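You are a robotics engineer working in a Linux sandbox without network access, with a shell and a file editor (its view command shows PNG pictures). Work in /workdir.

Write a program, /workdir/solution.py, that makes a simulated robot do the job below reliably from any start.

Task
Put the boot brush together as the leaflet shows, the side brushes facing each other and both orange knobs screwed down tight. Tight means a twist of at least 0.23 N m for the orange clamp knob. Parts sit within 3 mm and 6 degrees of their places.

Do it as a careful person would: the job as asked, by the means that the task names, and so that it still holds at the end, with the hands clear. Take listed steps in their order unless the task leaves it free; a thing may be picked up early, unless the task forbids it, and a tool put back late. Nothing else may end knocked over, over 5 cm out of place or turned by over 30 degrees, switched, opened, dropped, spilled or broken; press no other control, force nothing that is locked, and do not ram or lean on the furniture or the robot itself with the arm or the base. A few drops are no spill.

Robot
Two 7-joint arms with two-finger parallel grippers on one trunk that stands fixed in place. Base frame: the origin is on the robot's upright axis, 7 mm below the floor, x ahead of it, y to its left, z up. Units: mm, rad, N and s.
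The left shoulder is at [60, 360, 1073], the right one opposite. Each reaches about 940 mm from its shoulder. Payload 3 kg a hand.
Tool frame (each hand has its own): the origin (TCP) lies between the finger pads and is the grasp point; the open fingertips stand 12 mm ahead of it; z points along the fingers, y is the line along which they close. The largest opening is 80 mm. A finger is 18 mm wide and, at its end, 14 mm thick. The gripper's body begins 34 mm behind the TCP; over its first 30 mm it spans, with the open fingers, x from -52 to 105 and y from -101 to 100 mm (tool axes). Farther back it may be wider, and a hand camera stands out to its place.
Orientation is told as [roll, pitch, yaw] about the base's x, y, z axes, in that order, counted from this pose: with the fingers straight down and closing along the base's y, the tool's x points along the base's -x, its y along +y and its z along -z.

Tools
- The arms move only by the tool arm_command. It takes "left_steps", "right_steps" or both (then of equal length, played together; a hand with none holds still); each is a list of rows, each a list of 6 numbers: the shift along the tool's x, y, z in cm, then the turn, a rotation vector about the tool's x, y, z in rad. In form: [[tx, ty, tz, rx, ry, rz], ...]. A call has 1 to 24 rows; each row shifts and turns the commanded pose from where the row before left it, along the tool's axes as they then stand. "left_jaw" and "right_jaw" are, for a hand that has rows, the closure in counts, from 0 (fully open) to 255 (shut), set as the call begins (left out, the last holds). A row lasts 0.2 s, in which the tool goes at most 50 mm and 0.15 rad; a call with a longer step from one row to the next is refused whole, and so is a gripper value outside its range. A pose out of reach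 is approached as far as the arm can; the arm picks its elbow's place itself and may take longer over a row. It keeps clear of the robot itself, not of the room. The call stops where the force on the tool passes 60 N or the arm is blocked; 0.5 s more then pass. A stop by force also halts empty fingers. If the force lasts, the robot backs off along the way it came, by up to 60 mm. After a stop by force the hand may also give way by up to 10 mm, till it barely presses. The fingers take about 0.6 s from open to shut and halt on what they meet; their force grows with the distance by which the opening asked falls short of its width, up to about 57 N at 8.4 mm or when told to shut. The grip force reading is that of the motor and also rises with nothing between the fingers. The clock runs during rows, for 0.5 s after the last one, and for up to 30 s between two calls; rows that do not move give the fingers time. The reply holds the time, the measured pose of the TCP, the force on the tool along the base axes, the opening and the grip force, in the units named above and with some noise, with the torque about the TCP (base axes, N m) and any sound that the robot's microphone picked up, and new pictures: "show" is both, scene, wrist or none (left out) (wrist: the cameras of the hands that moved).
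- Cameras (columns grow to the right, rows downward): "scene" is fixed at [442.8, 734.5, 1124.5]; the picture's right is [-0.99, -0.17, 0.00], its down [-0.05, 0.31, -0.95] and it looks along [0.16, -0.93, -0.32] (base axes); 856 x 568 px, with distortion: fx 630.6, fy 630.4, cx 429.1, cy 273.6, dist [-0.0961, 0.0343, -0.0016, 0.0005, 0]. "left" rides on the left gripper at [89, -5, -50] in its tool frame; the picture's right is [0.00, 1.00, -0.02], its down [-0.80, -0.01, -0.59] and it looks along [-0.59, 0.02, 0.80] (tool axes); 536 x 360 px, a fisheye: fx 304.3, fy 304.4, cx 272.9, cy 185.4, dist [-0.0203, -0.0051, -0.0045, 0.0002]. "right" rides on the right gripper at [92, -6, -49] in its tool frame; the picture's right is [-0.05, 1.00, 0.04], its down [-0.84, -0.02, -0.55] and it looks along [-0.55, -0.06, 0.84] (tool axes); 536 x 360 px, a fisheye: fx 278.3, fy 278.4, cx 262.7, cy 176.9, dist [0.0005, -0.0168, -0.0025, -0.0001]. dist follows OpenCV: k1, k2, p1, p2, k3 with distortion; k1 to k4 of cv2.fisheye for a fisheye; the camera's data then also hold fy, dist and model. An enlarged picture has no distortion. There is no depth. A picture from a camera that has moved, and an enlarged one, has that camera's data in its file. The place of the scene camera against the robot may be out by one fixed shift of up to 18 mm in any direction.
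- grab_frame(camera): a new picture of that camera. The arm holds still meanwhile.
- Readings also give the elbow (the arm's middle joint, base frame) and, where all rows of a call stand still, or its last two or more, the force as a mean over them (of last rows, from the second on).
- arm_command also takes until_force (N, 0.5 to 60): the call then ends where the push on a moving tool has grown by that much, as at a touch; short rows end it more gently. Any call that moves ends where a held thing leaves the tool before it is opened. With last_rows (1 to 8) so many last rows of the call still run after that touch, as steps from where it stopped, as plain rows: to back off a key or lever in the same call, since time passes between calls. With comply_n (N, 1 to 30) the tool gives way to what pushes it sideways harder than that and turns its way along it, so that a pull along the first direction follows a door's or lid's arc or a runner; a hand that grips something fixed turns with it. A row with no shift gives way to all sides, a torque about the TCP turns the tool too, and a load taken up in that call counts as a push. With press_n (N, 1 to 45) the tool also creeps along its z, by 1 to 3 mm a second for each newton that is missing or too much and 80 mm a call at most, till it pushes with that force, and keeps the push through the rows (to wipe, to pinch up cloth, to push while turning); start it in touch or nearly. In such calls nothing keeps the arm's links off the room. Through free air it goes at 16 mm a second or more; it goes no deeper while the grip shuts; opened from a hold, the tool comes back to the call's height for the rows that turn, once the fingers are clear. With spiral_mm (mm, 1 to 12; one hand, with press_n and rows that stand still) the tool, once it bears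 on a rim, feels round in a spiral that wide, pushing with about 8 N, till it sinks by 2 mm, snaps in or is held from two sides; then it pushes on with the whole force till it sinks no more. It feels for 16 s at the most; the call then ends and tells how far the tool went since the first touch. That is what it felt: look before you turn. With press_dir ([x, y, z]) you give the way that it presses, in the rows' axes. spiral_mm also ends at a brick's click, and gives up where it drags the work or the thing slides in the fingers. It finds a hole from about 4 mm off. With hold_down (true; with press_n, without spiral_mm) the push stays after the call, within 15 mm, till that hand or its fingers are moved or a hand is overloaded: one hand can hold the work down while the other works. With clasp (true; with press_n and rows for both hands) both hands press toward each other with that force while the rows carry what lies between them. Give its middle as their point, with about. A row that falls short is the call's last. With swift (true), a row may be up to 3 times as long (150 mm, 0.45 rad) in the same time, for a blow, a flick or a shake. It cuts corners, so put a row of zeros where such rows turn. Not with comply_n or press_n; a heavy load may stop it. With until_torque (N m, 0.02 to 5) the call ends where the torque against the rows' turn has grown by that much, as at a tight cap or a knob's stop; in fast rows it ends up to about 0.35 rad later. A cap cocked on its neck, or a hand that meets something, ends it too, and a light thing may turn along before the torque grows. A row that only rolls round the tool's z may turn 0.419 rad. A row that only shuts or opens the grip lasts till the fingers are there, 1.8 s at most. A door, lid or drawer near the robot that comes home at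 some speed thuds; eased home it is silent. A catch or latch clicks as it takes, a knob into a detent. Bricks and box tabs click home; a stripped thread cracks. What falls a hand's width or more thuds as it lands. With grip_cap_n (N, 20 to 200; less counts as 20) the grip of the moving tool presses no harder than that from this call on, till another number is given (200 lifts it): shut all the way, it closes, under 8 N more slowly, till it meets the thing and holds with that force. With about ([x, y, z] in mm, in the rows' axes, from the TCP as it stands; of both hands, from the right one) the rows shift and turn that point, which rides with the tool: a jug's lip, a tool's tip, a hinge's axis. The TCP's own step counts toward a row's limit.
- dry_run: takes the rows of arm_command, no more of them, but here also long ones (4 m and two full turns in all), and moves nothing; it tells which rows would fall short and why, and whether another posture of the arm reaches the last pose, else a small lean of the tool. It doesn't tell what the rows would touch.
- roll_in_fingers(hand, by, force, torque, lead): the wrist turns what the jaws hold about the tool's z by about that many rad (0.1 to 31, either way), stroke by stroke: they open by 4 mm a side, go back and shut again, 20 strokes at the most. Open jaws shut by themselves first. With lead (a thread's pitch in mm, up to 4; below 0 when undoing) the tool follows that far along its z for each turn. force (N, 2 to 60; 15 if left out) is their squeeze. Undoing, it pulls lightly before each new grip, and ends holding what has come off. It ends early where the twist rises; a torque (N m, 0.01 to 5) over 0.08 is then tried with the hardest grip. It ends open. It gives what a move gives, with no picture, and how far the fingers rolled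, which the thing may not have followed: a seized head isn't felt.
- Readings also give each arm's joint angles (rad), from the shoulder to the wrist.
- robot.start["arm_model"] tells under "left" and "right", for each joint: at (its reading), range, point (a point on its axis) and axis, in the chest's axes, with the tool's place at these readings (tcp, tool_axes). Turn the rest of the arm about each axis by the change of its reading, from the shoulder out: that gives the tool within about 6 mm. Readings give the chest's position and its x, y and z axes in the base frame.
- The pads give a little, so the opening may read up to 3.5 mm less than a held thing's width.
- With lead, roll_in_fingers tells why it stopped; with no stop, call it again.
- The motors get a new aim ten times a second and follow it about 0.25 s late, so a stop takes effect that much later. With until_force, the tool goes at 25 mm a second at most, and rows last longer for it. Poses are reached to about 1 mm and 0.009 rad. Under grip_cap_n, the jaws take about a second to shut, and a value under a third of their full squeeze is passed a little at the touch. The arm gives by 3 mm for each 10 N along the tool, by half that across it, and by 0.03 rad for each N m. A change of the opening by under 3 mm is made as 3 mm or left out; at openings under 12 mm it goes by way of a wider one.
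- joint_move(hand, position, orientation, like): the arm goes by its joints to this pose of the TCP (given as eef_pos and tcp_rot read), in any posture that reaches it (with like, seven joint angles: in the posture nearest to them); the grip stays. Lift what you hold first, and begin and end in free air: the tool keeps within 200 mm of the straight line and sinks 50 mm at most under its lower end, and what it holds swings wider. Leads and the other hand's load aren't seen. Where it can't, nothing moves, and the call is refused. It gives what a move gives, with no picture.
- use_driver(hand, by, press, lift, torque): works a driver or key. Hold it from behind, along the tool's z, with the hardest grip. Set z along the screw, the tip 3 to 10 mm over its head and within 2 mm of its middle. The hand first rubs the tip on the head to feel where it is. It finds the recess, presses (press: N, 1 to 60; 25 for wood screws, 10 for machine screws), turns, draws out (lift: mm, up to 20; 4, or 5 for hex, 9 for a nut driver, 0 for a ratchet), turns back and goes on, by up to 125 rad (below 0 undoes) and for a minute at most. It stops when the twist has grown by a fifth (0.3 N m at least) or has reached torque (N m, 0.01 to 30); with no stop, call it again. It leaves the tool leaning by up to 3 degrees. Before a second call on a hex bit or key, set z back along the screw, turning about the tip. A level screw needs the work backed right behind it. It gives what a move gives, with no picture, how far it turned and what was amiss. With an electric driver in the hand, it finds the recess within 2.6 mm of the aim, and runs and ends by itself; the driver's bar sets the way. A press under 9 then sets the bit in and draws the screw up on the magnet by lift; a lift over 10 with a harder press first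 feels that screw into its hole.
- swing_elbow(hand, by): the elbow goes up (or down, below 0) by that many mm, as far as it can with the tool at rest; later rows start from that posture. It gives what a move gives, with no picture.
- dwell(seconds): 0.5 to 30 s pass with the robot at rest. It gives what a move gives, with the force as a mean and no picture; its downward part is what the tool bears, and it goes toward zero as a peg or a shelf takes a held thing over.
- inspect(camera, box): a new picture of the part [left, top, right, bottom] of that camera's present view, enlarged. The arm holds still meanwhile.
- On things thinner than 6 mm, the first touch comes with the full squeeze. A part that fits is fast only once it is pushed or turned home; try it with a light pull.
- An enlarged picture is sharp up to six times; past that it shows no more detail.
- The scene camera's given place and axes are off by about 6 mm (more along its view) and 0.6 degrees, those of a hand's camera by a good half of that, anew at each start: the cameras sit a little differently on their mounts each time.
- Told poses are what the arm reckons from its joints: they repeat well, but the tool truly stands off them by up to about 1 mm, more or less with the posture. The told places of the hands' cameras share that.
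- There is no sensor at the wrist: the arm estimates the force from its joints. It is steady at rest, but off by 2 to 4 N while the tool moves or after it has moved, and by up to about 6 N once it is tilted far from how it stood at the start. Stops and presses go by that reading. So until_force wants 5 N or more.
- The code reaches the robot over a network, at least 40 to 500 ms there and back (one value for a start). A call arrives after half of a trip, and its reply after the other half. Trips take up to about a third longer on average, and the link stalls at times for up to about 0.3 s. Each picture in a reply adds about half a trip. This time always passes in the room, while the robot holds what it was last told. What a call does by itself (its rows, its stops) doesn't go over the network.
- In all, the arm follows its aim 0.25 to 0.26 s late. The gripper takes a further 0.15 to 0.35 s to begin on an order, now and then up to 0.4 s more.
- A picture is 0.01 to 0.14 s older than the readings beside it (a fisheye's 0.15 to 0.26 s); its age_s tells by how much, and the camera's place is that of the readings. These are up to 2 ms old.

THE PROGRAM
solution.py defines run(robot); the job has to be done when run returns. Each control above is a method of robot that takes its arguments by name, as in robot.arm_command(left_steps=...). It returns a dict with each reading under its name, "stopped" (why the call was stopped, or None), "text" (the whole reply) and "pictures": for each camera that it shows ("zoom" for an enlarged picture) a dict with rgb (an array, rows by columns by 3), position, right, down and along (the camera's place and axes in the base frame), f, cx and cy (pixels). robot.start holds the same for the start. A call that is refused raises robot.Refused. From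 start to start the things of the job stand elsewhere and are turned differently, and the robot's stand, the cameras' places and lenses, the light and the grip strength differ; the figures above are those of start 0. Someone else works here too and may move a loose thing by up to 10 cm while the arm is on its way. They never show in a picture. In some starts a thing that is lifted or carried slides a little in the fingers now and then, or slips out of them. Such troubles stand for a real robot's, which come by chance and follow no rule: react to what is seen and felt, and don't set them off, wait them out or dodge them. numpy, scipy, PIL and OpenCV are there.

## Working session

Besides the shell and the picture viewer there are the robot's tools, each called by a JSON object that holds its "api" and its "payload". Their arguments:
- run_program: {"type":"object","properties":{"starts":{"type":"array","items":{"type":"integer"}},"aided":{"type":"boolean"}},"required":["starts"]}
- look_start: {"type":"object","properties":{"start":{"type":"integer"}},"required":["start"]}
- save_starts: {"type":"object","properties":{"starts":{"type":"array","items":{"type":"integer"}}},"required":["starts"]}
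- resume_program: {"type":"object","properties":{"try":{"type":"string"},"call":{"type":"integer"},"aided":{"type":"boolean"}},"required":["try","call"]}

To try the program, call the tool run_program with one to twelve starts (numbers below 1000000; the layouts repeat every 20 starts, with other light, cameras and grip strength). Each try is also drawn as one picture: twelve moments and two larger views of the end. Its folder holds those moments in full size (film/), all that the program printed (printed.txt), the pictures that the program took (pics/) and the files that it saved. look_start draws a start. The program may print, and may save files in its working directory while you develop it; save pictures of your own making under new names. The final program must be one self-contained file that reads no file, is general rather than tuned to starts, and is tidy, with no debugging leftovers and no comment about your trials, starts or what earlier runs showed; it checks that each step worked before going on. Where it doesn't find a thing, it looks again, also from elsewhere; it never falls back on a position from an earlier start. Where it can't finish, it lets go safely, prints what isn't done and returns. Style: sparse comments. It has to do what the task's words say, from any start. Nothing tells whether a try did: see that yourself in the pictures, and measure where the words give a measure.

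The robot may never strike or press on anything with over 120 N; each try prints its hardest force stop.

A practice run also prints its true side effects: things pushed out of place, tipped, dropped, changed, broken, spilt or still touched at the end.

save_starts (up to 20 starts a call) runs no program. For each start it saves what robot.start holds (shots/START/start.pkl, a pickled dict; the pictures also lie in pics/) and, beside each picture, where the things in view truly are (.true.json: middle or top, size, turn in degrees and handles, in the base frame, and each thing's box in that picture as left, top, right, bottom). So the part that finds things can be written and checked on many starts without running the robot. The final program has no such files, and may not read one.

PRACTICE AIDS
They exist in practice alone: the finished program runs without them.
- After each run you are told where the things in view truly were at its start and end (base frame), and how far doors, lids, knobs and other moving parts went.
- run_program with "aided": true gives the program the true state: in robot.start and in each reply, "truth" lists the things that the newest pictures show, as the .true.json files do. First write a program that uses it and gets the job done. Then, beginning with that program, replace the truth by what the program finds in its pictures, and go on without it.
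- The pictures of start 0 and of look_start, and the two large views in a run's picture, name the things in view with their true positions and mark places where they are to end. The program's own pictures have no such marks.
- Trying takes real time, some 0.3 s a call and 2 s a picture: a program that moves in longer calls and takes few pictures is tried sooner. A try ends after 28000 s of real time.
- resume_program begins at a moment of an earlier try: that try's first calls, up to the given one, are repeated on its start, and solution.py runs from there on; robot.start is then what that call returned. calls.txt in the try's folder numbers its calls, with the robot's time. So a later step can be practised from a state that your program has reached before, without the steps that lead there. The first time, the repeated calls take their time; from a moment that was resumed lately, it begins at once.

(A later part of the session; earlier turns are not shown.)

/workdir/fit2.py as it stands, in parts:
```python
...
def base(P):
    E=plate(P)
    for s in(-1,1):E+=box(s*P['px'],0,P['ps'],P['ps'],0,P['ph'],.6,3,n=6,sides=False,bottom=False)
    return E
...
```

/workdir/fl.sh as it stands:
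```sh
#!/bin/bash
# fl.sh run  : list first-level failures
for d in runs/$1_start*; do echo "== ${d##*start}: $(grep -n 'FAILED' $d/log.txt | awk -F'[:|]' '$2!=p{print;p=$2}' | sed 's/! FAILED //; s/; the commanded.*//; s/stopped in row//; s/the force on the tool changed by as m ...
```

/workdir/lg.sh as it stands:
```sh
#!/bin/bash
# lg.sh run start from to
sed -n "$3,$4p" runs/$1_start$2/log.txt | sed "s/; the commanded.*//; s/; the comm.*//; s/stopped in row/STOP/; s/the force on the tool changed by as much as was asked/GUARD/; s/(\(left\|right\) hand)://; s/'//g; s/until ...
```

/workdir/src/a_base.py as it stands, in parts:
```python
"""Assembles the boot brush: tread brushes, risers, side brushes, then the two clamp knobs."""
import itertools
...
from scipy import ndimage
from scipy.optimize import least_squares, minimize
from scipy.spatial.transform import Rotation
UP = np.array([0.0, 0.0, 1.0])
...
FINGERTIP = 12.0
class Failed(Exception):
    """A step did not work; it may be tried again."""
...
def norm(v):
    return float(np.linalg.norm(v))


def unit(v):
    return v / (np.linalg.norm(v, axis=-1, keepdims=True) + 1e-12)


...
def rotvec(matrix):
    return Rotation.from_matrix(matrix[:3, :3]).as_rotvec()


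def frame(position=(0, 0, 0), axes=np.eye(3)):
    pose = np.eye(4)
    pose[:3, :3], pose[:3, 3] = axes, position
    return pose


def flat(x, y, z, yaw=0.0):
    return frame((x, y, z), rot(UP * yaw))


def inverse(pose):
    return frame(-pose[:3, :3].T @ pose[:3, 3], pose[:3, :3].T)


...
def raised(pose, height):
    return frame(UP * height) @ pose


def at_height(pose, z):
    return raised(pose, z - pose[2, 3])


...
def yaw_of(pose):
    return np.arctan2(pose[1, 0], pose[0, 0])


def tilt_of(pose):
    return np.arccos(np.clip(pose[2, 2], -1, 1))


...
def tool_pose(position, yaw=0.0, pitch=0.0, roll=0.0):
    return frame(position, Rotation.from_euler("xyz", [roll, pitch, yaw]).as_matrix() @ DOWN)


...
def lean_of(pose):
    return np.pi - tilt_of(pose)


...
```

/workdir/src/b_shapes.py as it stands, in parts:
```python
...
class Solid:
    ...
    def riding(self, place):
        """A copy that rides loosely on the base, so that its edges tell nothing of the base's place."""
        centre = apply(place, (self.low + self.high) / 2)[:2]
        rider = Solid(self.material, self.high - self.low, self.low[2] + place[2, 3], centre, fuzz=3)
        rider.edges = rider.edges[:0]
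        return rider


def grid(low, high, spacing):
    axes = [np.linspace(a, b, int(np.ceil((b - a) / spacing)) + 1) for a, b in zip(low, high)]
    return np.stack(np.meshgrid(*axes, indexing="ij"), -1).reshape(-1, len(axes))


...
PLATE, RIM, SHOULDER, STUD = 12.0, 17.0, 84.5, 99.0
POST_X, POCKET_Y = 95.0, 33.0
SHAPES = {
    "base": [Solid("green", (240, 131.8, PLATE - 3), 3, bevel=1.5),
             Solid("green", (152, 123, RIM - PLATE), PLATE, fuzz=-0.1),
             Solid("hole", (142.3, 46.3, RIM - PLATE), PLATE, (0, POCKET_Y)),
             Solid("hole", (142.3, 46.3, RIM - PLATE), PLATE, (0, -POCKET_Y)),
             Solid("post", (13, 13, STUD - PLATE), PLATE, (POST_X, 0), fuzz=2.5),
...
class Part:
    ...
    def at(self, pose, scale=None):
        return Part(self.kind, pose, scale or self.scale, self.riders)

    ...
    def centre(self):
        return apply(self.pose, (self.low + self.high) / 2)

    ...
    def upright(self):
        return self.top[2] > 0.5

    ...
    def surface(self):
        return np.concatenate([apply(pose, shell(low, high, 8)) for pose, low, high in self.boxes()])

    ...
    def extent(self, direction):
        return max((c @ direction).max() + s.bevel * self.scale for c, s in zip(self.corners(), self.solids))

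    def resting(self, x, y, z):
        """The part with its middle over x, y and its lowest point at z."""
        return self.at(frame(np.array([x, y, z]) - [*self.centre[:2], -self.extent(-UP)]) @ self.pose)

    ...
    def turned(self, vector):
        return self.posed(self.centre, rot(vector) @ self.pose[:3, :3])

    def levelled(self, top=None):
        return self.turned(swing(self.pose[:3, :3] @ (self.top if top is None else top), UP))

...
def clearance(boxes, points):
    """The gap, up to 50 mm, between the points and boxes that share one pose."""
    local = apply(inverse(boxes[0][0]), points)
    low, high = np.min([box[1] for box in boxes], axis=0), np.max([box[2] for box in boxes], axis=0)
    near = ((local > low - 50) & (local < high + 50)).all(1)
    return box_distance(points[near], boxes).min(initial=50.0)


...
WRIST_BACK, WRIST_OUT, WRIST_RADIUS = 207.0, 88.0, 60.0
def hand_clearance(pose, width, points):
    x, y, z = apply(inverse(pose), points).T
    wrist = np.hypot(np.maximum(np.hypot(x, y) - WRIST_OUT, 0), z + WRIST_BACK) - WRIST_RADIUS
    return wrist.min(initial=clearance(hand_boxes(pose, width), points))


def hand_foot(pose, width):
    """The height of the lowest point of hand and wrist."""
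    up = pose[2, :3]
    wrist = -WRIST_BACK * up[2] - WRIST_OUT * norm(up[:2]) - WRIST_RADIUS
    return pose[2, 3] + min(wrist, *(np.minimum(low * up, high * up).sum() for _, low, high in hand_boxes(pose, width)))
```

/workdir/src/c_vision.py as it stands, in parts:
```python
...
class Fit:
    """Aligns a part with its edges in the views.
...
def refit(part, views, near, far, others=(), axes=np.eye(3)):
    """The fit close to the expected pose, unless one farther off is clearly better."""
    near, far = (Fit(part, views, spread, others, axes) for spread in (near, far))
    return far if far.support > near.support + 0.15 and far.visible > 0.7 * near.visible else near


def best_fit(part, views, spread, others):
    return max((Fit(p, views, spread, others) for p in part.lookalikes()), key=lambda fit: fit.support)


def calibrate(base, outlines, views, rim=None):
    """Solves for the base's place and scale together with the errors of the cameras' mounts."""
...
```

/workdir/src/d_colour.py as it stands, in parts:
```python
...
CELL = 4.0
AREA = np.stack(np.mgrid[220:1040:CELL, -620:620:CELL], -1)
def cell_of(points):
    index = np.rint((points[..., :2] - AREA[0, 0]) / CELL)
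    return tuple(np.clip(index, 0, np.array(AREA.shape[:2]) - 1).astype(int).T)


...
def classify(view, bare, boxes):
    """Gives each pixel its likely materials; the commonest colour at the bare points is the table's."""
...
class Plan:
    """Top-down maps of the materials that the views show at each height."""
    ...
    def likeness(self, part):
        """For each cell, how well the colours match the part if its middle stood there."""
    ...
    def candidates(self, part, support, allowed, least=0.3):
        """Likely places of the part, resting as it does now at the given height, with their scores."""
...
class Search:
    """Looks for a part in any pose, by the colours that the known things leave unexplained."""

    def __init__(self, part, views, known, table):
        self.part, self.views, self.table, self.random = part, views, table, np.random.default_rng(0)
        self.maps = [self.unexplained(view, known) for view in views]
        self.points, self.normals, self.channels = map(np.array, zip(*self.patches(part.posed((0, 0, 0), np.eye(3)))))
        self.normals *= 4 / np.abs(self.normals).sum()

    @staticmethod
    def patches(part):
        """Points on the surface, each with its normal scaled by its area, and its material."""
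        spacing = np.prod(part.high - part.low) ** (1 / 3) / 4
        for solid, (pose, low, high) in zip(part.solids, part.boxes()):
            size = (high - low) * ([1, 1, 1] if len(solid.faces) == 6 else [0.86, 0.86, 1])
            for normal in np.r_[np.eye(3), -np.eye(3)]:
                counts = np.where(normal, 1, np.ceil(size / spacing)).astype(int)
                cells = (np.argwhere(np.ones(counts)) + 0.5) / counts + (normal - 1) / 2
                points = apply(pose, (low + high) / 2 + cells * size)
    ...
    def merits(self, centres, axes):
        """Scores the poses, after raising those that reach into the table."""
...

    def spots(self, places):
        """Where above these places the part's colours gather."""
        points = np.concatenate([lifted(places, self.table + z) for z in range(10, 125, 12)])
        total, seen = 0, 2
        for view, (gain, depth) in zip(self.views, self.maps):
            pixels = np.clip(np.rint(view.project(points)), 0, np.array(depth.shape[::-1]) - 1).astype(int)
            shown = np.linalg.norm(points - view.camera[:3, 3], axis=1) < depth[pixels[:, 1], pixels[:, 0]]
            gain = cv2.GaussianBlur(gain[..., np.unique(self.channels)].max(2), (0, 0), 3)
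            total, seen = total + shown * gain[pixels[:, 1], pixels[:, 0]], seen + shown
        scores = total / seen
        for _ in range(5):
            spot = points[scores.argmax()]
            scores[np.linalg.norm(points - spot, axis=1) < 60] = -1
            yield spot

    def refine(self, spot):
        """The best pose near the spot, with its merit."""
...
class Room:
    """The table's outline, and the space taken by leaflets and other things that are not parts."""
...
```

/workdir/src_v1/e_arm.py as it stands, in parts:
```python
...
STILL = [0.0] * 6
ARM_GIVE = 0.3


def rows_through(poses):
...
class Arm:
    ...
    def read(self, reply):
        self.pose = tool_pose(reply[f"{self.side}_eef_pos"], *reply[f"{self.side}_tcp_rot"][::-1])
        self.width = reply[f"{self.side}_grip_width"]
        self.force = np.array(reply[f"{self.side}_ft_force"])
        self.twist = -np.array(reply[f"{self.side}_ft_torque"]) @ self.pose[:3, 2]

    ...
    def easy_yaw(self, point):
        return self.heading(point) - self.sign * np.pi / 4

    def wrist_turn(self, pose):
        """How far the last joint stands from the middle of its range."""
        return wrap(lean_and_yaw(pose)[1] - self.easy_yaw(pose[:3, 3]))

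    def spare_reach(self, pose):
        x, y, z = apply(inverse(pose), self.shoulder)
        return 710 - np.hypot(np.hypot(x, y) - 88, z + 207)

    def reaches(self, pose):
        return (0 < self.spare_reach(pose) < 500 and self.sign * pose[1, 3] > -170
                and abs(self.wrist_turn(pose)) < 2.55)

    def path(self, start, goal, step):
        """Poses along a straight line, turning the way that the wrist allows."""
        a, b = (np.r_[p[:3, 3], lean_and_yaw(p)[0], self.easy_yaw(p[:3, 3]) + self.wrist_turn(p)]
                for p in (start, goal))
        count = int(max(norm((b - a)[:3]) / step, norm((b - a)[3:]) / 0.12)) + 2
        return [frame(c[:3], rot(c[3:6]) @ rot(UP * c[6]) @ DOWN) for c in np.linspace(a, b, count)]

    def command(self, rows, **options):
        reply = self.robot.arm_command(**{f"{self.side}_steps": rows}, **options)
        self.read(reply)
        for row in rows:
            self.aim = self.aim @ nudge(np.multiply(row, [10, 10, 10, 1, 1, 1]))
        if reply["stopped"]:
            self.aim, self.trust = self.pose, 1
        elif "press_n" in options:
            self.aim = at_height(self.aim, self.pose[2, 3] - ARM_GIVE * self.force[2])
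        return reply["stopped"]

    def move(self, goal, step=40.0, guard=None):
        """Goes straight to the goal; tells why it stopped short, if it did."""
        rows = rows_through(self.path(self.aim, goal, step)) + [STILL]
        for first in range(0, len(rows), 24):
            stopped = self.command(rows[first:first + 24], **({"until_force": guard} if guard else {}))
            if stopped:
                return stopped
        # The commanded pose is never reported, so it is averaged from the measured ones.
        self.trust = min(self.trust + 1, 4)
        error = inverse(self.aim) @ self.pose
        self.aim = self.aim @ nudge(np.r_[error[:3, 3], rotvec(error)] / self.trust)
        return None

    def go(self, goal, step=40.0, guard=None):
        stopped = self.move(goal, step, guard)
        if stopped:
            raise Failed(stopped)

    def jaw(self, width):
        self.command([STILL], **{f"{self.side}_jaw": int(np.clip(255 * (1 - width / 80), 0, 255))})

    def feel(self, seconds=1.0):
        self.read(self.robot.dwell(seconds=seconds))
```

```bash
cd /workdir; cat kn.py; python3 kn.py 018; ./fl.sh 018; n=$(grep -n 'start_knob' runs/018_start15/log.txt | head -1 | cut -d: -f1); ./lg.sh 018 15 $((n-12)) $((n+75)) 230 | grep -v '> regrip'
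```

```text
import sys,glob,re,numpy as np
for d in sorted(glob.glob('runs/%s_start*'%sys.argv[1])):
    on=False;prev=None
    for l in open(d+'/log.txt'):
        m=re.search(r'cmd (.) (\d+) (\{.*\})? ?\[(.*?)\] \[(.*?)\] F \[(.*?)\] Tz (\S+)',l)
        if '> screw_down' in l:on=True;tot=0;o=[];z0=z;tt=False
        if m:
            y=float(m[5].split(',')[2]);z=float(m[4].split(',')[2])
            if on and m[3] and 'press_n' in m[3] and 'spiral' not in m[3]:
                dy=(prev-y+.2)%(2*np.pi)-.2;tot+=dy
                if 'torque grew' in l:o.append('S%.1f'%tot)
                if tt:o.append('%d/%.2f'%(round(dy*1000),float(m[7])))
            prev=y
        if '> tighten' in l:tt=True;o.append('[')
        if '< tighten' in l:tt=False;o.append(']'+l.split()[-1][0])
        if on and '> release' in l:on=False;print(d.split('start')[1],'z0',z0,'tot %.1f'%tot,*o)
0 z0 849.9 tot 32.8 S7.7 S32.4 [ 91/0.09 98/0.53 96/0.68 96/0.61 ]T
0 z0 850.4 tot 32.9 S32.6 [ 82/0.67 88/0.64 97/0.84 ]T
11 z0 850.4 tot 35.1 S34.8 [ 79/0.39 98/0.63 91/0.94 ]T
11 z0 850.3 tot 35.1 S34.9 [ 84/0.61 96/0.94 94/0.95 ]T
13 z0 852.9 tot 32.0 S31.5 S31.6 S31.6 S31.6 S31.7 S31.7 S31.7 S31.7 S31.7 S31.8 [ 71/0.87 89/1.04 98/1.03 ]T
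13 z0 852.3 tot 32.0 S31.4 S31.7 S31.8 [ 66/0.93 94/1.12 100/1.18 ]T
15 z0 856.7 tot 45.8 S45.6 [ 86/0.31 96/0.45 94/0.66 ]T
15 z0 853.5 tot 47.0 S45.6 [ 88/0.07 99/0.39 94/0.80 103/0.39 107/0.09 101/0.29 96/0.19 96/0.37 ]F S46.4 [ 84/0.26 99/0.33 105/0.28 92/0.62 100/0.44 103/0.32 ]T
3 z0 853.9 tot 46.4 S46.1 [ 85/0.49 93/0.34 97/0.42 ]T
3 z0 851.9 tot 46.4 S46.0 [ 93/0.30 94/0.38 93/0.54 94/0.54 ]T
8 z0 857.4 tot 43.7 S43.4 [ 86/0.51 92/0.66 100/0.89 ]T
8 z0 857.0 tot 43.8 S43.5 [ 76/0.57 96/0.87 100/0.80 ]T
== 0: 
== 11: 151:79|169 approach the riser is not where it was;275:141|282 check_seat the riser does not sit right;
== 13: 207:109|240 line_up the base is not where it was;485:277|584 check_seat the base is not where it was;
== 15: 589:373|748 check_seat the base is not where it was;608:387|767 survey the base is not in sight;625:399|782 survey the base is not in sight;642:411|798 survey the base is not in sight;661:423|815 survey the base is not in sight;676:435|833 survey the base is not in sight;
== 3: 198:102|242 line_up  5 (left hand): the held thing left the tool;401:208|490 line_up the base is not where it was;
== 8: 208:110|224 line_up the base is not where it was;292:154|301 check_seat the riser does not sit right;378:195|377 take  2 (left hand): GUARD;576:325|630 check_seat the base is not where it was;
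186|392 cmd r 1 {right_jaw: 255} [501.6 -384.7 759.8] [-0.002 0.002 2.273] F [0.3 0.9 0.2] Tz 0.02 w 30.4 
186|392 > fit right knob knob[753.6 -42.5 829.5] y97.5 t0.0
186|392 > line_up right knob knob[753.6 -42.5 829.5] y97.5 t0.0
187|394 cmd r 9 [501.9 -384.6 903.4] [-0.002 0.002 2.273] F [-0.6 -0.6 0.3] Tz -0.13 w 30.4 
188|398 cmd r 16 [754.3 -42.7 902.4] [0.006 0.0 -2.621] F [-0.4 -0.4 -0.3] Tz -0.2 w 30.4 
189|400 cmd r 2 {force: 12} [754.2 -42.7 874.6] [0.006 0.0 -2.621] F [-1.2 -0.4 0.0] Tz 0.07 w 30.4 
190|400 > check_hold right 
190|400 fit#95 check_hold knob sup 0.50 n 40 d [2.5 -0.3 0 0 0 0 ] [755.8 -41.1 858.6] y97.2 t0.1 ERR [0.8 0.9 3.9] 0.2
190|400 fit#96 check_hold knob sup 1.00 n 40 d [0.7 -0.5 1.8 0 0.7 0 ] [754.3 -41.8 856.8] y97.2 t0.6 ERR [-0.8 0.1 2.2] 0.2
190|400 fit#97 track_base base sup 1.00 n 66 d [-0.6 0.7 0 0 0 0.3] [765.2 -134.6 743.8] y97.8 t0.0 ERR [-1.8 0.4 3.1] -0.2
190|400 fit#98 track_base base sup 1.00 n 66 d [-0.6 0.7 0 0 0 0.3] [765.2 -134.6 743.8] y97.8 t0.0 ERR [-1.8 0.4 3.1] -0.2
191|401 cmd r 2 {force: 12} [752.5 -42.8 875.8] [0.0 -0.014 -2.616] F [-0.2 0.4 1.2] Tz 0.0 w 30.4 
191|401 > start_knob right knob[752.6 -41.9 829.5] y97.8 t0.0
192|402 cmd r 2 {force: 7} [752.9 -42.5 863.8] [0.0 -0.014 -2.616] F [-0.7 0.6 0.7] Tz 0.04 w 30.4 
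193|406 cmd r 15 {force: 6} [752.7 -42.4 856.7] [0.0 -0.011 -2.616] F [0.7 0.4 0.6] Tz -0.04 w 30.4 STOP 12 GUARD
193|406 < start_knob True
193|406 > screw_down right knob[752.6 -41.9 829.5] y97.8 t0.0
194|410 cmd r 13 {press_n: 6 torque: 0.35} [753.9 -42.6 855.5] [-0.001 -0.002 -1.339] F [2.6 -0.2 3.2] Tz -0.01 w 30.4 
195|411 cmd r 2 [753.8 -42.5 855.5] [-0.002 -0.002 -1.337] F [2.7 0.2 3.1] Tz -0.07 w 30.4 
196|412 cmd r 1 {right_jaw: 113} [753.8 -42.5 855.5] [-0.002 -0.002 -1.339] F [-0.5 0.1 0.8] Tz -0.06 w 44.3 
197|413 cmd r 2 [752.0 -42.3 852.6] [-0.007 0.0 -1.334] F [0.6 0.9 0.6] Tz -0.03 w 44.3 
198|416 cmd r 12 [752.0 -41.5 853.6] [0.002 -0.003 -2.899] F [-1.6 0.5 -0.1] Tz -0.15 w 44.3 
199|418 cmd r 1 {right_jaw: 255} [752.2 -41.9 853.6] [0.002 -0.004 -2.906] F [-1.2 1.0 0.4] Tz -0.06 w 30.4 
200|422 cmd r 12 {press_n: 6 torque: 0.35} [752.9 -43.8 852.5] [0.0 -0.003 -1.335] F [0.3 -1.7 7.0] Tz -0.04 w 30.4 
201|423 cmd r 3 [753.1 -43.6 852.5] [-0.002 -0.003 -1.33] F [-1.4 -2.9 6.2] Tz -0.02 w 30.4 
202|425 cmd r 1 {right_jaw: 113} [753.1 -43.7 852.5] [0.0 -0.003 -1.332] F [0.5 0.1 1.0] Tz -0.09 w 44.3 
203|426 cmd r 2 [751.9 -42.7 853.4] [0.0 -0.003 -1.33] F [0.1 0.5 1.1] Tz -0.1 w 44.3 
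204|429 cmd r 12 [751.6 -41.9 852.9] [-0.005 0.0 -2.89] F [-1.2 0.7 -0.7] Tz -0.13 w 44.3 
205|431 cmd r 1 {right_jaw: 255} [751.5 -42.0 853.1] [-0.002 -0.002 -2.899] F [-1.2 1.1 0.1] Tz -0.09 w 30.4 
206|434 cmd r 12 {press_n: 6 torque: 0.35} [752.6 -43.3 851.8] [-0.004 -0.002 -1.34] F [-4.0 -1.3 6.9] Tz -0.1 w 30.4 
207|436 cmd r 3 [752.5 -43.3 851.8] [-0.004 -0.002 -1.344] F [-3.7 -1.8 5.8] Tz -0.07 w 30.4 
208|437 cmd r 1 {right_jaw: 113} [752.5 -43.4 851.8] [-0.004 -0.002 -1.342] F [-0.9 0.3 0.3] Tz -0.08 w 44.3 
209|438 cmd r 2 [752.3 -42.4 851.8] [-0.004 -0.002 -1.342] F [-0.7 0.4 0.8] Tz -0.09 w 44.3 
210|442 cmd r 12 [751.4 -42.3 851.6] [-0.005 -0.002 -2.902] F [0.0 0.7 -0.3] Tz 0.02 w 44.3 
211|443 cmd r 1 {right_jaw: 255} [751.4 -42.3 852.0] [-0.004 -0.002 -2.906] F [-2.0 0.8 0.3] Tz -0.11 w 30.4 
212|447 cmd r 12 {press_n: 6 torque: 0.35} [752.5 -42.8 850.6] [-0.003 0.0 -1.337] F [-4.1 -4.5 8.6] Tz -0.12 w 30.4 
213|448 cmd r 3 [752.5 -42.8 850.6] [-0.002 -0.002 -1.339] F [1.9 -2.3 3.3] Tz -0.08 w 30.4 
214|450 cmd r 1 {right_jaw: 113} [752.0 -42.4 848.8] [-0.003 -0.002 -1.33] F [-0.8 -0.1 1.3] Tz -0.12 w 44.3 
215|451 cmd r 2 [752.0 -42.2 851.5] [-0.003 -0.002 -1.33] F [-0.8 -0.2 0.4] Tz -0.14 w 44.3 
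216|454 cmd r 12 [751.8 -42.4 851.0] [-0.002 0.0 -2.901] F [-1.3 0.1 1.2] Tz 0.0 w 44.3 
217|455 cmd r 1 {right_jaw: 255} [751.8 -42.2 851.5] [-0.003 0.0 -2.904] F [-1.7 -0.2 1.9] Tz -0.06 w 30.4 
218|459 cmd r 12 {press_n: 6 torque: 0.35} [752.0 -43.3 850.3] [-0.002 0.0 -1.337] F [-2.6 -1.6 5.2] Tz -0.11 w 30.4 
219|460 cmd r 2 [752.0 -43.2 850.3] [-0.002 -0.002 -1.339] F [-2.5 -2.3 4.5] Tz -0.09 w 30.4 
220|462 cmd r 1 {right_jaw: 113} [751.9 -43.2 850.2] [-0.002 -0.002 -1.339] F [-0.8 0.5 0.6] Tz -0.1 w 44.3 
221|463 cmd r 2 [751.8 -42.3 850.4] [-0.002 -0.002 -1.339] F [-1.6 0.8 0.6] Tz -0.12 w 44.3 
222|466 cmd r 12 [751.9 -42.2 850.5] [-0.003 -0.004 -2.903] F [-1.0 -0.5 0.8] Tz -0.13 w 44.3 
223|468 cmd r 1 {right_jaw: 255} [752.0 -42.4 850.5] [-0.003 -0.004 -2.904] F [-1.0 -0.7 0.4] Tz -0.1 w 30.4 
224|472 cmd r 12 {press_n: 6 torque: 0.35} [752.0 -42.4 849.3] [-0.002 0.0 -1.339] F [-3.9 -1.4 5.4] Tz -0.01 w 30.4 
225|473 cmd r 2 [752.0 -42.4 849.3] [-0.002 0.0 -1.342] F [-3.3 -1.1 4.3] Tz -0.04 w 30.4 
226|474 cmd r 1 {right_jaw: 113} [752.1 -42.3 847.2] [-0.003 0.002 -1.337] F [-0.7 -1.0 0.4] Tz -0.09 w 44.3 
227|475 cmd r 2 [752.3 -42.2 849.5] [-0.002 0.003 -1.337] F [-0.5 -0.4 1.0] Tz -0.06 w 44.3 
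228|478 cmd r 12 [752.3 -42.3 849.3] [-0.007 -0.004 -2.9] F [-0.1 0.8 0.2] Tz -0.1 w 44.3 
229|480 cmd r 1 {right_jaw: 255} [752.1 -42.2 849.4] [-0.005 -0.002 -2.911] F [-0.4 -0.6 0.0] Tz -0.19 w 30.4 
230|485 cmd r 12 {press_n: 6 torque: 0.35} [752.2 -42.6 848.0] [-0.002 0.0 -1.333] F [-1.9 -0.9 5.7] Tz 0.0 w 30.4 
231|486 cmd r 2 [752.2 -42.5 848.0] [-0.002 0.0 -1.337] F [-1.5 -1.6 4.2] Tz 0.03 w 30.4 
232|487 cmd r 1 {right_jaw: 113} [751.8 -42.6 845.7] [-0.003 0.003 -1.331] F [-1.1 -0.9 0.5] Tz -0.01 w 44.3 
233|488 cmd r 2 [751.9 -42.5 848.3] [-0.002 0.003 -1.329] F [-0.9 0.1 0.6] Tz -0.16 w 44.3 
234|492 cmd r 12 [751.5 -41.8 848.1] [-0.002 -0.002 -2.897] F [-0.4 1.1 0.2] Tz -0.07 w 44.3 
235|493 cmd r 1 {right_jaw: 255} [751.9 -42.3 848.1] [-0.002 -0.002 -2.901] F [-0.6 1.3 0.4] Tz -0.05 w 30.4 
236|498 cmd r 24 {press_n: 6 torque: 0.35} [752.3 -42.0 847.4] [-0.002 0.0 0.513] F [-2.2 -1.0 6.9] Tz -0.11 w 30.4 
237|502 cmd r 16 {press_n: 6 torque: 0.35} [752.2 -42.3 847.0] [-0.003 -0.002 -1.33] F [-3.6 -1.5 6.6] Tz -0.1 w 30.4 
238|503 cmd r 2 [752.2 -42.3 847.0] [-0.003 -0.002 -1.33] F [-2.1 -1.0 3.1] Tz -0.09 w 30.4 
239|504 cmd r 1 {right_jaw: 113} [751.7 -42.6 845.2] [-0.004 0.007 -1.33] F [0.5 -0.1 -0.1] Tz -0.14 w 44.3 
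240|506 cmd r 2 [751.7 -42.5 847.8] [-0.004 0.007 -1.33] F [0.5 -0.2 -0.5] Tz -0.22 w 44.3 
241|508 cmd r 12 [752.1 -42.9 848.0] [-0.007 0.002 -2.895] F [-0.7 -0.8 0.1] Tz -0.05 w 44.3 
242|510 cmd r 1 {right_jaw: 255} [751.8 -42.3 847.9] [-0.003 0.0 -2.901] F [-0.2 -0.1 0.2] Tz -0.1 w 30.4 
243|516 cmd r 24 {press_n: 6 torque: 0.35} [752.2 -42.0 847.2] [-0.003 0.0 0.511] F [-1.4 0.2 4.5] Tz -0.05 w 30.4 
244|520 cmd r 16 {press_n: 6 torque: 0.35} [752.1 -42.4 846.8] [-0.004 0.0 -1.336] F [0.1 0.1 6.8] Tz -0.09 w 30.4 
245|521 cmd r 3 [752.1 -42.4 846.8] [-0.006 0.0 -1.337] F [-1.5 -0.7 4.5] Tz -0.06 w 30.4 
246|522 cmd r 1 {right_jaw: 113} [751.7 -42.4 845.7] [-0.002 0.005 -1.337] F [0.2 0.5 -0.2] Tz -0.03 w 44.3 
247|523 cmd r 2 [752.0 -42.3 846.4] [-0.002 0.005 -1.337] F [-0.2 0.3 -0.3] Tz -0.01 w 44.3 
248|526 cmd r 12 [751.9 -42.1 846.8] [0.0 0.002 -2.897] F [-0.4 0.6 1.0] Tz -0.16 w 44.3 
249|528 cmd r 1 {right_jaw: 255} [751.8 -42.4 847.2] [0.0 0.002 -2.908] F [-2.0 -0.9 1.8] Tz -0.12 w 30.4 
250|534 cmd r 24 {press_n: 6 torque: 0.35} [752.6 -42.1 846.4] [0.0 0.0 0.532] F [0.3 0.8 0.8] Tz -0.22 w 30.4 STOP 24 the torque grew by the amount asked
251|535 cmd r 2 [752.6 -42.0 846.4] [0.0 0.0 0.536] F [1.8 1.3 0.8] Tz 0.07 w 30.4 
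252|536 cmd r 1 {right_jaw: 113} [752.6 -42.0 846.5] [0.0 0.002 0.536] F [-0.2 -0.1 0.7] Tz -0.04 w 44.3 
253|537 cmd r 2 [752.7 -41.9 847.4] [0.0 0.002 0.536] F [0.4 -0.7 0.5] Tz -0.06 w 44.3 
254|539 cmd r 8 [752.7 -41.4 847.5] [0.001 0.0 -2.599] F [-1.0 0.2 0.1] Tz -0.04 w 44.3 
```

```bash
cd /workdir; cat runs/019_start15/printed.txt | cut -c1-200; sed -n '/^def run/,$p' runs/019_start15/solution.py | tail -32; grep -h "left the tool" runs/018*/log.txt | cut -c1-220; grep -h spiral runs/018*/log.txt | cut -c1-420 | sed 's/.*w [0-9.]* //' | sort | uniq -c | sort -rn | head -20; cat truth.py sf.py mont.py
```

```text
0 yaw 162.6 lag 0.000 T -0.02 F [ 0.  2. -1.] p [ 774.7 -227.8  847.5] w 30.4 k 95.0 b 96.0
p yaw 162.9 lag 0.005 T -0.16 F [-9. -2. 29.] p [ 776.9 -227.3  847.3] w 30.4 k 95.0 b 97.0
0 yaw 157.8 lag 0.016 T 0.48 F [-11.  -2.  35.] p [ 777.4 -227.3  847.4] w 30.4 k 90.0 b 97.0
1 yaw 152.4 lag 0.022 T 0.46 F [-7. -1. 32.] p [ 777.6 -227.3  847.3] w 30.4 k 85.0 b 97.0
2 yaw 147.1 lag 0.029 T 0.62 F [-8. -4. 38.] p [ 777.7 -227.3  847.2] w 30.4 k 80.0 b 96.0
3 yaw 140.6 lag 0.016 T 0.54 F [-0.  0. 33.] p [ 779.6 -226.   847. ] w 30.4 k 74.0 b 91.0
4 yaw 135.7 lag 0.030 T 0.65 F [-3. -1. 37.] p [ 779.5 -226.1  846.8] w 30.4 k 69.0 b 91.0
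5 yaw 129.0 lag 0.014 T 0.23 F [ 1.  2. 34.] p [ 779.9 -225.1  846.7] w 30.4 k 63.0 b 86.0
6 yaw 123.9 lag 0.025 T 0.83 F [-1. -3. 37.] p [ 780.2 -226.7  846.3] w 30.4 k 58.0 b 82.0
7 yaw 118.5 lag 0.030 T 0.66 F [ 0.  3. 31.] p [ 780.4 -225.2  846.3] w 30.4 k 53.0 b 77.0
8 yaw 112.4 lag 0.024 T 0.37 F [-0. -1. 34.] p [ 780.4 -226.8  846.4] w 30.4 k 47.0 b 72.0
9 yaw 106.8 lag 0.026 T 0.35 F [ 0.  0. 32.] p [ 780.6 -225.5  846.1] w 30.7 k 41.0 b 67.0
u yaw 106.0 lag 0.006 T 0.69 F [-0. -1. 21.] p [ 779.1 -225.7  846. ] w 30.7 k 40.0 b 67.0
o yaw 106.1 lag 0.008 T -0.06 F [-2.  0. -1.] p [ 778.7 -225.5  845.9] w 45.6 k 40.0 b 67.0
        while who.f_code.co_name in ('refit', '<listcomp>', '<genexpr>'): who = who.f_back
        who = who.f_code.co_name
        T = [t for t in S['truth'] if KN[part.kind] in t['name']]; e = ''
        if T:
            t = min(T, key=lambda t: norm(self.part.centre - t['centre']))
            e = 'ERR %s %.1f tilt %s' % (np.round(self.part.centre - t['centre'], 1), np.degrees(wrap(yaw_of(self.part.pose) - np.radians(t['yaw']), np.pi / 4 if part.kind == 'knob' else np.pi)), t.get('tilt'))
        d = np.r_[(self.part.centre - apply(p0, (part.low + part.high) / 2)) @ axes, np.degrees(rotvec(self.part.pose @ inverse(p0)) @ axes)]
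        log('  fit#%d' % len(fits), who, part.kind, 'sup %.2f n %d' % (self.support, self.visible), 'd', np.round(d, 1), ps(self.part.pose), e)
        fits.append(dict(who=who, kind=part.kind, p0=p0, pose=self.part.pose.copy(), scale=self.part.scale, spread=spread, others=list(others), axes=axes, support=self.support, truth=T,
                         views=[(v.lens['call'], v.arm.side, v.width, v.arm.camera_error, v.arm.mount) for v in views]))
    Fit.__init__ = finit
    said = []
    import builtins
    globals()['print'] = lambda *a, **k: builtins.print(*a, **k) if k else said.append(a[0])
    try: _run(Proxy())
    except Exception: log(_tb.format_exc()); print(_tb.format_exc()[-400:])
    _pickle.dump(fits, open('fits.pkl', 'wb'))
    builtins.print(len(said), '; '.join(dict.fromkeys(x.replace('Looking again: ', '')[-60:] for x in said))[-330:])

def run(robot):
    arm = Arm(robot, 'right')
    def rep(tag):
        r = robot.grab_frame(camera='right'); T = r['truth']
        k = min((t for t in T if 'knob' in t['name']), key=lambda t: norm(arm.pose[:3, 3] - t['centre']))
        b = [t for t in T if 'brush base' in t['name']]
        print(tag, 'yaw %.1f' % np.degrees(lean_and_yaw(arm.pose)[1]), 'lag %.3f' % wrap(lean_and_yaw(arm.pose)[1] - lean_and_yaw(arm.aim)[1]), 'T %.2f' % arm.twist, 'F', np.round(arm.force), 'p', np.round(arm.pose[:3, 3], 1), 'w', arm.width, 'k', k['yaw'], 'b', b and b[0]['yaw'], flush=True)
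    rep('0')
    arm.command([STILL] * 3, press_n=35); rep('p')
    for i in range(10):
        arm.command([[0, 0, 0, 0, 0, 0.05]] * 2, press_n=35); rep(i)
    arm.go(at_height(arm.aim, arm.pose[2, 3]), 2); rep('u')
    arm.jaw(45); rep('o')
102|242    cmd l 8  [562.3, 86.3, 866.2] [0.003, -0.003, -1.178] F [-0.7, 0.2, -0.2] Tz 0.02 w 32.3 stopped in row 5 (left hand): the held thing left the tool; the commanded pose is now the measured one 
102|242 ! FAILED line_up stopped in row 5 (left hand): the held thing left the tool; the commanded pose is now the measured one
102|242 ! FAILED fit stopped in row 5 (left hand): the held thing left the tool; the commanded pose is now the measured one
102|242 ! FAILED step stopped in row 5 (left hand): the held thing left the tool; the commanded pose is now the measured one
      1 (right hand): it sank and bears again, or is held from two sides; the commanded pose is now t ['the right tool went since the first touch: [1.8, -1.1, -5.4]']
      1 (right hand): it sank and bears again, or is held from two sides; the commanded pose is now t ['the right tool went since the first touch: [-3.1, 1.4, -29.7]']
      1 (right hand): it sank and bears again, or is held from two sides; the commanded pose is now t ['the right tool went since the first touch: [-1.6, -1.0, -5.2]']
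      1 (right hand): it sank and bears again, or is held from two sides; the commanded pose is now t ['the right tool went since the first touch: [-1.5, 0.6, -5.7]']
      1 (right hand): it sank and bears again, or is held from two sides; the commanded pose is now t ['the right tool went since the first touch: [-1.1, -0.6, -4.9]']
      1 (right hand): it sank and bears again, or is held from two sides; the commanded pose is now t ['the right tool went since the first touch: [-0.7, -1.9, -5.9]']
      1 (right hand): it sank and bears again, or is held from two sides; the commanded pose is now t ['the right tool went since the first touch: [-0.4, -0.3, -56.6]']
      1 (left hand): it sank and bears again, or is held from two sides; the commanded pose is now th ['the left tool went since the first touch: [0.4, -0.6, -2.8]']
      1 (left hand): it sank and bears again, or is held from two sides; the commanded pose is now th ['the left tool went since the first touch: [-1.0, 0.9, 0.0]']
      1 (left hand): it sank and bears again, or is held from two sides; the commanded pose is now th ['the left tool went since the first touch: [-0.8, 0.8, -28.5]']
      1 (left hand): it sank and bears again, or is held from two sides; the commanded pose is now th ['the left tool went since the first touch: [-0.3, 0.6, -28.0]']
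      1  ['the right tool went since the first touch: [0.4, -0.5, -5.5]']
import json
def truth(s):
    T={}
    for c in('scene','left','right'):
        for t in json.load(open(f'/workdir/shots/{s}/pics/000_{c}.true.json'))['things']:
            T[(t['name'],tuple(t['centre']))]=t
    return list(T.values())
from off import *
import sys
# sf.py run start:idx ...
showfits([('runs/%s_start%s'%(sys.argv[1],a.split(':')[0]),int(a.split(':')[1])) for a in sys.argv[2:]])
import sys,cv2,numpy as np
def mont(out,files,cols=3,w=520,gamma=0.75,label=True):
    ims=[]
    for f in files:
        im=cv2.imread(f) if isinstance(f,str) else f
        s=w/im.shape[1]
        im=cv2.resize(im,(w,int(im.shape[0]*s)),interpolation=cv2.INTER_AREA if s<1 else cv2.INTER_CUBIC)
        im=(255*(im/255.)**gamma).astype(np.uint8)
        if label and isinstance(f,str): cv2.putText(im,f[-38:],(3,12),0,0.4,(0,255,255),1)
        ims.append(im)
    rows=[]
    for i in range(0,len(ims),cols):
        r=ims[i:i+cols];h=max(x.shape[0] for x in r)
        r=[np.pad(x,((0,h-x.shape[0]),(0,0),(0,0))) for x in r]+[np.zeros((h,w,3),np.uint8)]*(cols-len(r))
        rows.append(np.hstack(r))
    cv2.imwrite(out,np.vstack(rows))
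if __name__=='__main__':
    mont(sys.argv[1],sys.argv[4:],int(sys.argv[2]),int(sys.argv[3]))
```

```bash
cd /workdir; python3 - <<'EOF'
import re
p='src/e_arm.py';s=open(p).read()
s=s.replace("and abs(self.wrist_turn(pose)) < 2.55)","and abs(self.wrist_turn(pose)) < WRIST_RANGE - lean_of(pose))")
s=s.replace("ARM_GIVE = 0.3\n","ARM_GIVE = 0.3\nWRIST_RANGE = 2.55\n")
s=s.replace("return 710 - np.hypot(np.hypot(x, y) - 88, z + 207)","return 710 - np.hypot(np.hypot(x, y) - WRIST_OUT, z + WRIST_BACK)")
s=s.replace('''        if reply["stopped"]:
            self.aim, self.trust = self.pose, 1
        elif''','''        if reply["stopped"]:
            self.aim, self.trust = self.pose, 1
            if "left the tool" in reply["stopped"]:
                raise Failed("a part slipped out of the fingers")
        elif''')
s=s.replace('''            if stopped:
                return stopped
        # The commanded pose is never reported, so it is averaged from the measured ones.
        self.trust = min(self.trust + 1, 4)
        error = inverse(self.aim) @ self.pose
''','''            if stopped:
                return stopped
            error = inverse(self.aim) @ self.pose
            if norm(error[:3, 3]) > 7 or norm(rotvec(error)) > 0.06:
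                self.aim, self.trust = self.pose, 1
                raise Failed(f"the {self.side} arm fell short of its goal")
        # The commanded pose is never reported, so it is averaged from the measured ones.
        self.trust = min(self.trust + 1, 4)
''')
s=s.replace('''    def feel(self, seconds=1.0):
        self.read(self.robot.dwell(seconds=seconds))
''','''    def feel(self):
        self.read(self.robot.dwell(seconds=1.0))

    def ease(self):
        """Takes off the push that a press leaves behind."""
        self.go(at_height(self.aim, self.pose[2, 3]), 2)

    def load(self, pose):
        """The held part with the tool at that pose."""
        return self.held.at(pose @ self.held.pose)
''')
open(p,'w').write(s)
p='src/a_base.py';s=open(p).read()
s=s.replace("least_squares, minimize","least_squares")
open(p,'w').write(s)
EOF
cat > src/f_bench.py <<'EOF'
# ---------------------------------------------------------------- the workplace

ORDER = ("tread brush", "riser", "side brush", "knob")
SURVEY = [(710, 130, 0.3), (590, 230, 0.45), (490, 420, 0.4)]
SURVEY_HEIGHT = 1070.0
ANY_WAY = (7, 7, 7, 0.25, 0.25, 0.25)
# How far above its seat a part may appear and still be in it; a knob is anywhere along its thread.
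SEAT_PLAY = {"tread brush": 2.5, "riser": 6.0, "side brush": 4.0, "knob": 10.0}


def level_spread(part, shift=7.0, rise=0.0):
    return shift, shift, rise, 0, 0, 0.1 if max(part.high - part.low) > 80 else 0.4


class Seat:
    def __init__(self, kind, place, yaws):
        self.kind, self.place, self.yaws, self.filled = kind, np.array(place, float), yaws, False
        self.riders = [solid.riding(flat(*place, yaws[0])) for solid in SHAPES[kind] if not solid.hollow]

    def parts(self, base):
        """The part in this seat, in each way round that fits."""
        return [Part(self.kind, base.pose @ flat(*self.place * base.scale, yaw), base.scale) for yaw in self.yaws]

    def nearest(self, base, pose):
        return max(self.parts(base), key=lambda part: part.pose[:3, 0] @ pose[:3, 0])

    def holds(self, base, part):
        error = inverse(self.nearest(base, part.pose).pose) @ part.pose
        askew = tilt_of(error) if self.kind == "knob" else norm(rotvec(error))
        return (part.kind == self.kind and askew < 0.13 and norm(error[:2, 3]) < 3
                and abs(error[2, 3]) < SEAT_PLAY[self.kind])


class Bench:
    """What is known of the table and the things on it, and how the arms get about above them."""

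    def __init__(self, robot):
        self.arms = [Arm(robot, "right"), Arm(robot, "left")]
        self.base, self.room, self.ground, self.loose = None, None, None, []
        self.table = 740.0
        self.seats = [Seat("tread brush", (0, side * POCKET_Y, PLATE), (0, np.pi)) for side in (1, -1)]
        for x, inward in ((POST_X, np.pi), (-POST_X, 0)):
            self.seats += [Seat("riser", (x, 0, PLATE), (0, np.pi)), Seat("side brush", (x, 0, PLATE + 43), (inward,)),
                           Seat("knob", (x, 0, PLATE + 75), np.arange(8) * np.pi / 4)]

    def open_seats(self, kind):
        return [seat for seat in self.seats if seat.kind == kind and not seat.filled]

    def lying(self, kind):
        return [part for part in self.loose if part.kind == kind]

    def mark(self, seat, filled):
        seat.filled = filled
        riders = [rider for seat in self.seats if seat.filled for rider in seat.riders]
        self.base = Part("base", self.base.pose, self.base.scale, riders)

    def parts(self, without=None):
        return [part for part in (self.base, *self.loose) if part and part is not without]

    def boxes(self, without=None):
        return [box for part in self.parts(without) for box in part.boxes()]

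    def points(self, without=None):
        fixed = self.room.obstacles if self.room else np.zeros((0, 3))
        return np.concatenate([fixed] + [part.surface() for part in self.parts(without)])

    def gap(self, arm, pose, points):
        """The room left around the hand and its load at that pose."""
        gaps = [hand_clearance(pose, arm.width, points), hand_foot(pose, arm.width) - self.table]
        if arm.held:
            load = arm.load(pose)
            gaps += [clearance(load.boxes(), points) - 8, -load.extent(-UP) - self.table - 20]
        return min(gaps)

    def travel(self, arm, goal):
        """Rises clear of everything, crosses over, and feels its way down to the goal."""
        points = self.points()
        needed = min(14, self.gap(arm, goal, points) - 2) if arm.held else 14
        for height in self.table + np.arange(80 if arm.held else 160, 330, 20):
            up, over = (at_height(pose, max(pose[2, 3], height)) for pose in (arm.aim, goal))
            if all(self.gap(arm, pose, points) > max(needed, 6) for pose in arm.path(up, over, 15)):
                break
        if up[2, 3] > arm.aim[2, 3] + 1:
            arm.go(up, 20)
        arm.go(over, 25 if arm.held else 45)
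        if over[2, 3] > goal[2, 3]:
            arm.go(goal, guard=12)

    def look(self, arm):
        view = arm.look()
        bare = self.room.bare[::7] if self.room else grid((400, -300, self.table), (760, 300, self.table), 15)
        classify(view, bare, self.boxes())
        return view

    def look_at(self, arm, point, turn):
        """A view of the point with the wrist turned so far from the middle of its range."""
        points = self.points()
        for height in self.table + np.arange(165, 330, 30):
            pose = tool_pose((*point[:2], height), arm.easy_yaw(point) + turn) @ frame((40, 0, 0))
            inward = unit((arm.shoulder - pose[:3, 3]) * [1, 1, 0])
            pose = frame(inward * max(0, 20 - arm.spare_reach(pose))) @ pose
            if self.gap(arm, pose, points) > 15:
                break
        self.travel(arm, pose)
        return self.look(arm)

    def look_around(self, point, arm=None):
        """Three close views of the point from different sides."""
        arm = arm or min(self.arms, key=lambda arm: norm(arm.shoulder - point))
        self.make_way(arm)
        turn = np.copysign(2.1, arm.wrist_turn(arm.pose))
        return [self.look_at(arm, point, angle) for angle in (turn, 0, -turn)]

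    def survey_pose(self, arm, x, y, pitch):
        return tool_pose((x, y * arm.sign, SURVEY_HEIGHT), pitch=pitch)

    def park(self, arm):
        rest = self.survey_pose(arm, *SURVEY[-1])
        if norm((arm.pose - rest)[:3, 3]) > 60:
            self.travel(arm, rest)

    def make_way(self, arm):
        self.park(self.arms[self.arms.index(arm) - 1])

    def sweep(self, shift):
        """Views of the whole table from high up."""
        views = []
        for arm in self.arms:
            self.make_way(arm)
            for x, y, pitch in SURVEY:
                self.travel(arm, self.survey_pose(arm, x + shift[0], y + shift[1], pitch))
                if arm.width < 75:
                    arm.jaw(80)
                views.append(self.look(arm))
        return views

    def survey(self, shift):
        """Looks over the whole table and brings everything up to date."""
        views = self.sweep(shift)
        if self.ground is None:
            self.discover(views)
        else:
            fits = [self.recheck(part, views) for part in self.loose]
            self.loose = [fit.part for fit in fits if fit.support > 0.7]
            if not self.track_base(views, 12):
                self.refind_base(views)
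        for kind in ORDER:
            while len(self.lying(kind)) < len(self.open_seats(kind)) and self.hunt(kind, views):
                pass
        self.room = Room(views, self.table, self.parts())

    def discover(self, views):
        """Measures the base, the cameras and the room, and finds the parts that stand upright."""
        self.base, self.room, self.loose = None, None, []
        self.find_base(views)
        self.room = Room(views, self.table, self.parts())
        self.measure_base(views)
        plan, allowed = Plan(views), ndimage.binary_dilation(self.room.top, iterations=3)
        for kind in ORDER:
            guesses = plan.candidates(Part(kind, np.eye(4), self.base.scale), self.table, allowed)
            fits = [(score, self.recheck(guess, views)) for score, guess in guesses]
            fits.sort(key=lambda item: -item[0] - item[1].support)
            found = [fit.part for score, fit in fits if fit.support > 0.75 and score + fit.support > 1.25]
            self.loose += found[:len(self.open_seats(kind))]
        self.room = Room(views, self.table, self.parts())
        self.ground = self.room.open_ground(self.table)

    def find_base(self, views):
        def rough(some):
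            for _, guess in Plan(some).candidates(Part("base", np.eye(4), 0.96), self.table, True)[:2]:
                fit = Fit(guess, some, (10, 10, 16, 0, 0, 0.09, 0.05))
                if fit.support > 0.6:
                    return fit
            raise Failed("the base is not in sight")

        for arm in self.arms:
            arm.camera_error = np.eye(4)
        first, second = (rough([view for view in views if view.arm is arm]) for arm in self.arms)
        if first.part.pose[:3, 0] @ second.part.pose[:3, 0] < 0:
            second = Fit(second.part.turned(UP * np.pi), second.views, (1, 1, 1, 0, 0, 0.01))
        if norm(first.part.centre - second.part.centre) > 40:
            raise Failed("the views of the base disagree")
        self.base = calibrate(first.part, first.outlines + second.outlines, views)
        self.table = self.base.pose[2, 3]

    def measure_base(self, views):
        close = [view for arm in self.arms[::-1] for view in self.look_around(self.base.centre, arm)]
        for reach, touch in ((10, False), (2, True)):
            fits = [Fit(self.base, [view], np.array([1, 1, 1, 0.001, 0.001, 0.0025]) * reach) for view in views + close]
            outlines = [outline for fit in fits if fit.support > 0.6 for outline in fit.outlines]
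            self.base = calibrate(self.base, outlines, views + close, self.touch_rim() if touch else None)
            self.table = self.base.pose[2, 3]
            if sum(Fit(self.base, [view], (0.5, 0.5, 0, 0, 0, 0)).support < 0.5 for view in close) > 1:
                raise Failed("the views of the base disagree")

    def touch_rim(self):
        """Feels the height of the rib between the base's pockets."""
        points, rim = self.points(), self.table + RIM * self.base.scale
        poses = [tool_pose((*self.base.centre[:2], rim + FINGERTIP), yaw_of(self.base.pose) + turn)
                 for turn in np.arange(0.5, 4) * np.pi / 2]
        ways = [(arm, pose) for arm in self.arms for pose in poses
                if arm.reaches(pose) and hand_clearance(raised(pose, 8), 0, points) > 6]
        if not ways:
            return None
        arm, pose = min(ways, key=lambda way: norm((way[0].pose - way[1]) * [50, 50, 50, 1]))
        self.make_way(arm)
        arm.jaw(0)
        self.travel(arm, raised(pose, 10))
        touched = arm.move(raised(pose, -10), 1, guard=6)
        if touched:
            arm.command([STILL] * 4, press_n=5)
        height = arm.pose[2, 3]
        arm.go(at_height(arm.aim, self.table + 160), 20)
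        arm.jaw(80)
        if not touched or not self.track_base([arm.look()]):
            raise Failed("the base is not where it was")
        return height - FINGERTIP

    def track_base(self, views, reach=5.0, boxes=()):
        """Updates the base's place if the views show it about where it was."""
        others = [*self.boxes(self.base), *boxes]
        fit = refit(self.base, views, (1.5, 1.5, 0, 0, 0, 0.01), (reach, reach, 0, 0, 0, reach / 120), others)
        if fit.support > 0.6 and fit.visible > 40:
            self.base = fit.part
        return fit.support > 0.6 or fit.visible < 25

    def refind_base(self, views):
        """Looks for the base anywhere; of its two ways round, the fitted parts or else the smaller turn decide."""
        before, plan = self.base, Plan(views)
        for _, guess in plan.candidates(before, self.table, True, 0.1):
            ways = [guess, guess.turned(UP * np.pi)]
            self.base = max(ways, key=lambda way: plan.likeness(way)[cell_of(way.centre)]
                            + 0.02 * way.pose[:3, 0] @ before.pose[:3, 0])
            if self.track_base(views, 20) and self.track_base(views):
                return
        self.base = before
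        raise Failed("the base is not in sight")

    def recheck(self, part, views):
        level = part.pose[2, :3] @ part.top > 0.999
        return Fit(part, views, level_spread(part) if level else ANY_WAY, self.boxes(part))

    def sits(self, seat, views):
        """Whether the views show a part in the open seat."""
        seated = seat.parts(self.base)[0]
        fit = Fit(seated, views, level_spread(seated, 4, 4), self.boxes())
        return fit.support > 0.55 and seat.holds(self.base, fit.part)

    def hunt(self, kind, views):
        """Finds a part that may lie anywhere and on any face."""
        self.room = Room(views, self.table, self.parts())
        search = Search(Part(kind, np.eye(4), self.base.scale), views, self.parts(), self.table)
        guesses = [search.refine(spot) for spot in search.spots(self.ground)]
        fits = [(merit, best_fit(guess, views, ANY_WAY, self.boxes())) for merit, guess in guesses]
        fits.sort(key=lambda item: -item[0] - item[1].support)
        return any(merit + fit.support > 0.8 and self.examine(fit.part) for merit, fit in fits[:2])

    def examine(self, guess):
        """Takes a close look at where a part should be, and notes it if it is there."""
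        views = self.look_around(guess.centre)
        search = Search(guess, views, self.parts(), self.table)
        fits = [best_fit(part, views, ANY_WAY, self.boxes()) for part in (guess, search.refine(guess.centre)[1])]
        fit = max(fits, key=lambda fit: fit.support + search.merit(fit.part))
        if fit.support < 0.65 or search.merit(fit.part) < 0.15:
            return False
        part = self.settle(fit.part, views)
        for seat in self.open_seats(part.kind):
            if part.kind != "knob" and seat.holds(self.base, part):
                self.mark(seat, True)
                return True
        self.loose.append(part)
        return True

    def settle(self, part, views):
        """Takes a part that is nearly level, or nearly on the table, to be just that."""
        if part.pose[2, :3] @ part.top < 0.993:
            return part
        level = part.levelled()
        if -level.extent(-UP) < self.table + 4:
            level = level.resting(*level.centre[:2], self.table)
        fit = self.recheck(level, views)
        return fit.part if fit.support > 0.7 else part


EOF
python3 - <<'EOF'
p='/workdir/src/d_colour.py';s=open(p).read()
s=s.replace('''    def spots(self, places):''','''    def merit(self, part):
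        return self.merits(part.centre[None], part.pose[None, :3, :3])[0]

    def spots(self, places):''')
s=s.replace('''    @staticmethod
    def hull(mask):''','''    def open_ground(self, table):
        """Places on the table that are not next to anything tall."""
        tall = np.zeros_like(self.top)
        tall[cell_of(self.obstacles[self.obstacles[:, 2] > table + 70])] = True
        return AREA[::2, ::2][(self.top & (ndimage.distance_transform_edt(~tall) * CELL > 30))[::2, ::2]]

    @staticmethod
    def hull(mask):''')
open(p,'w').write(s)
EOF
```

```text
(no output)
```

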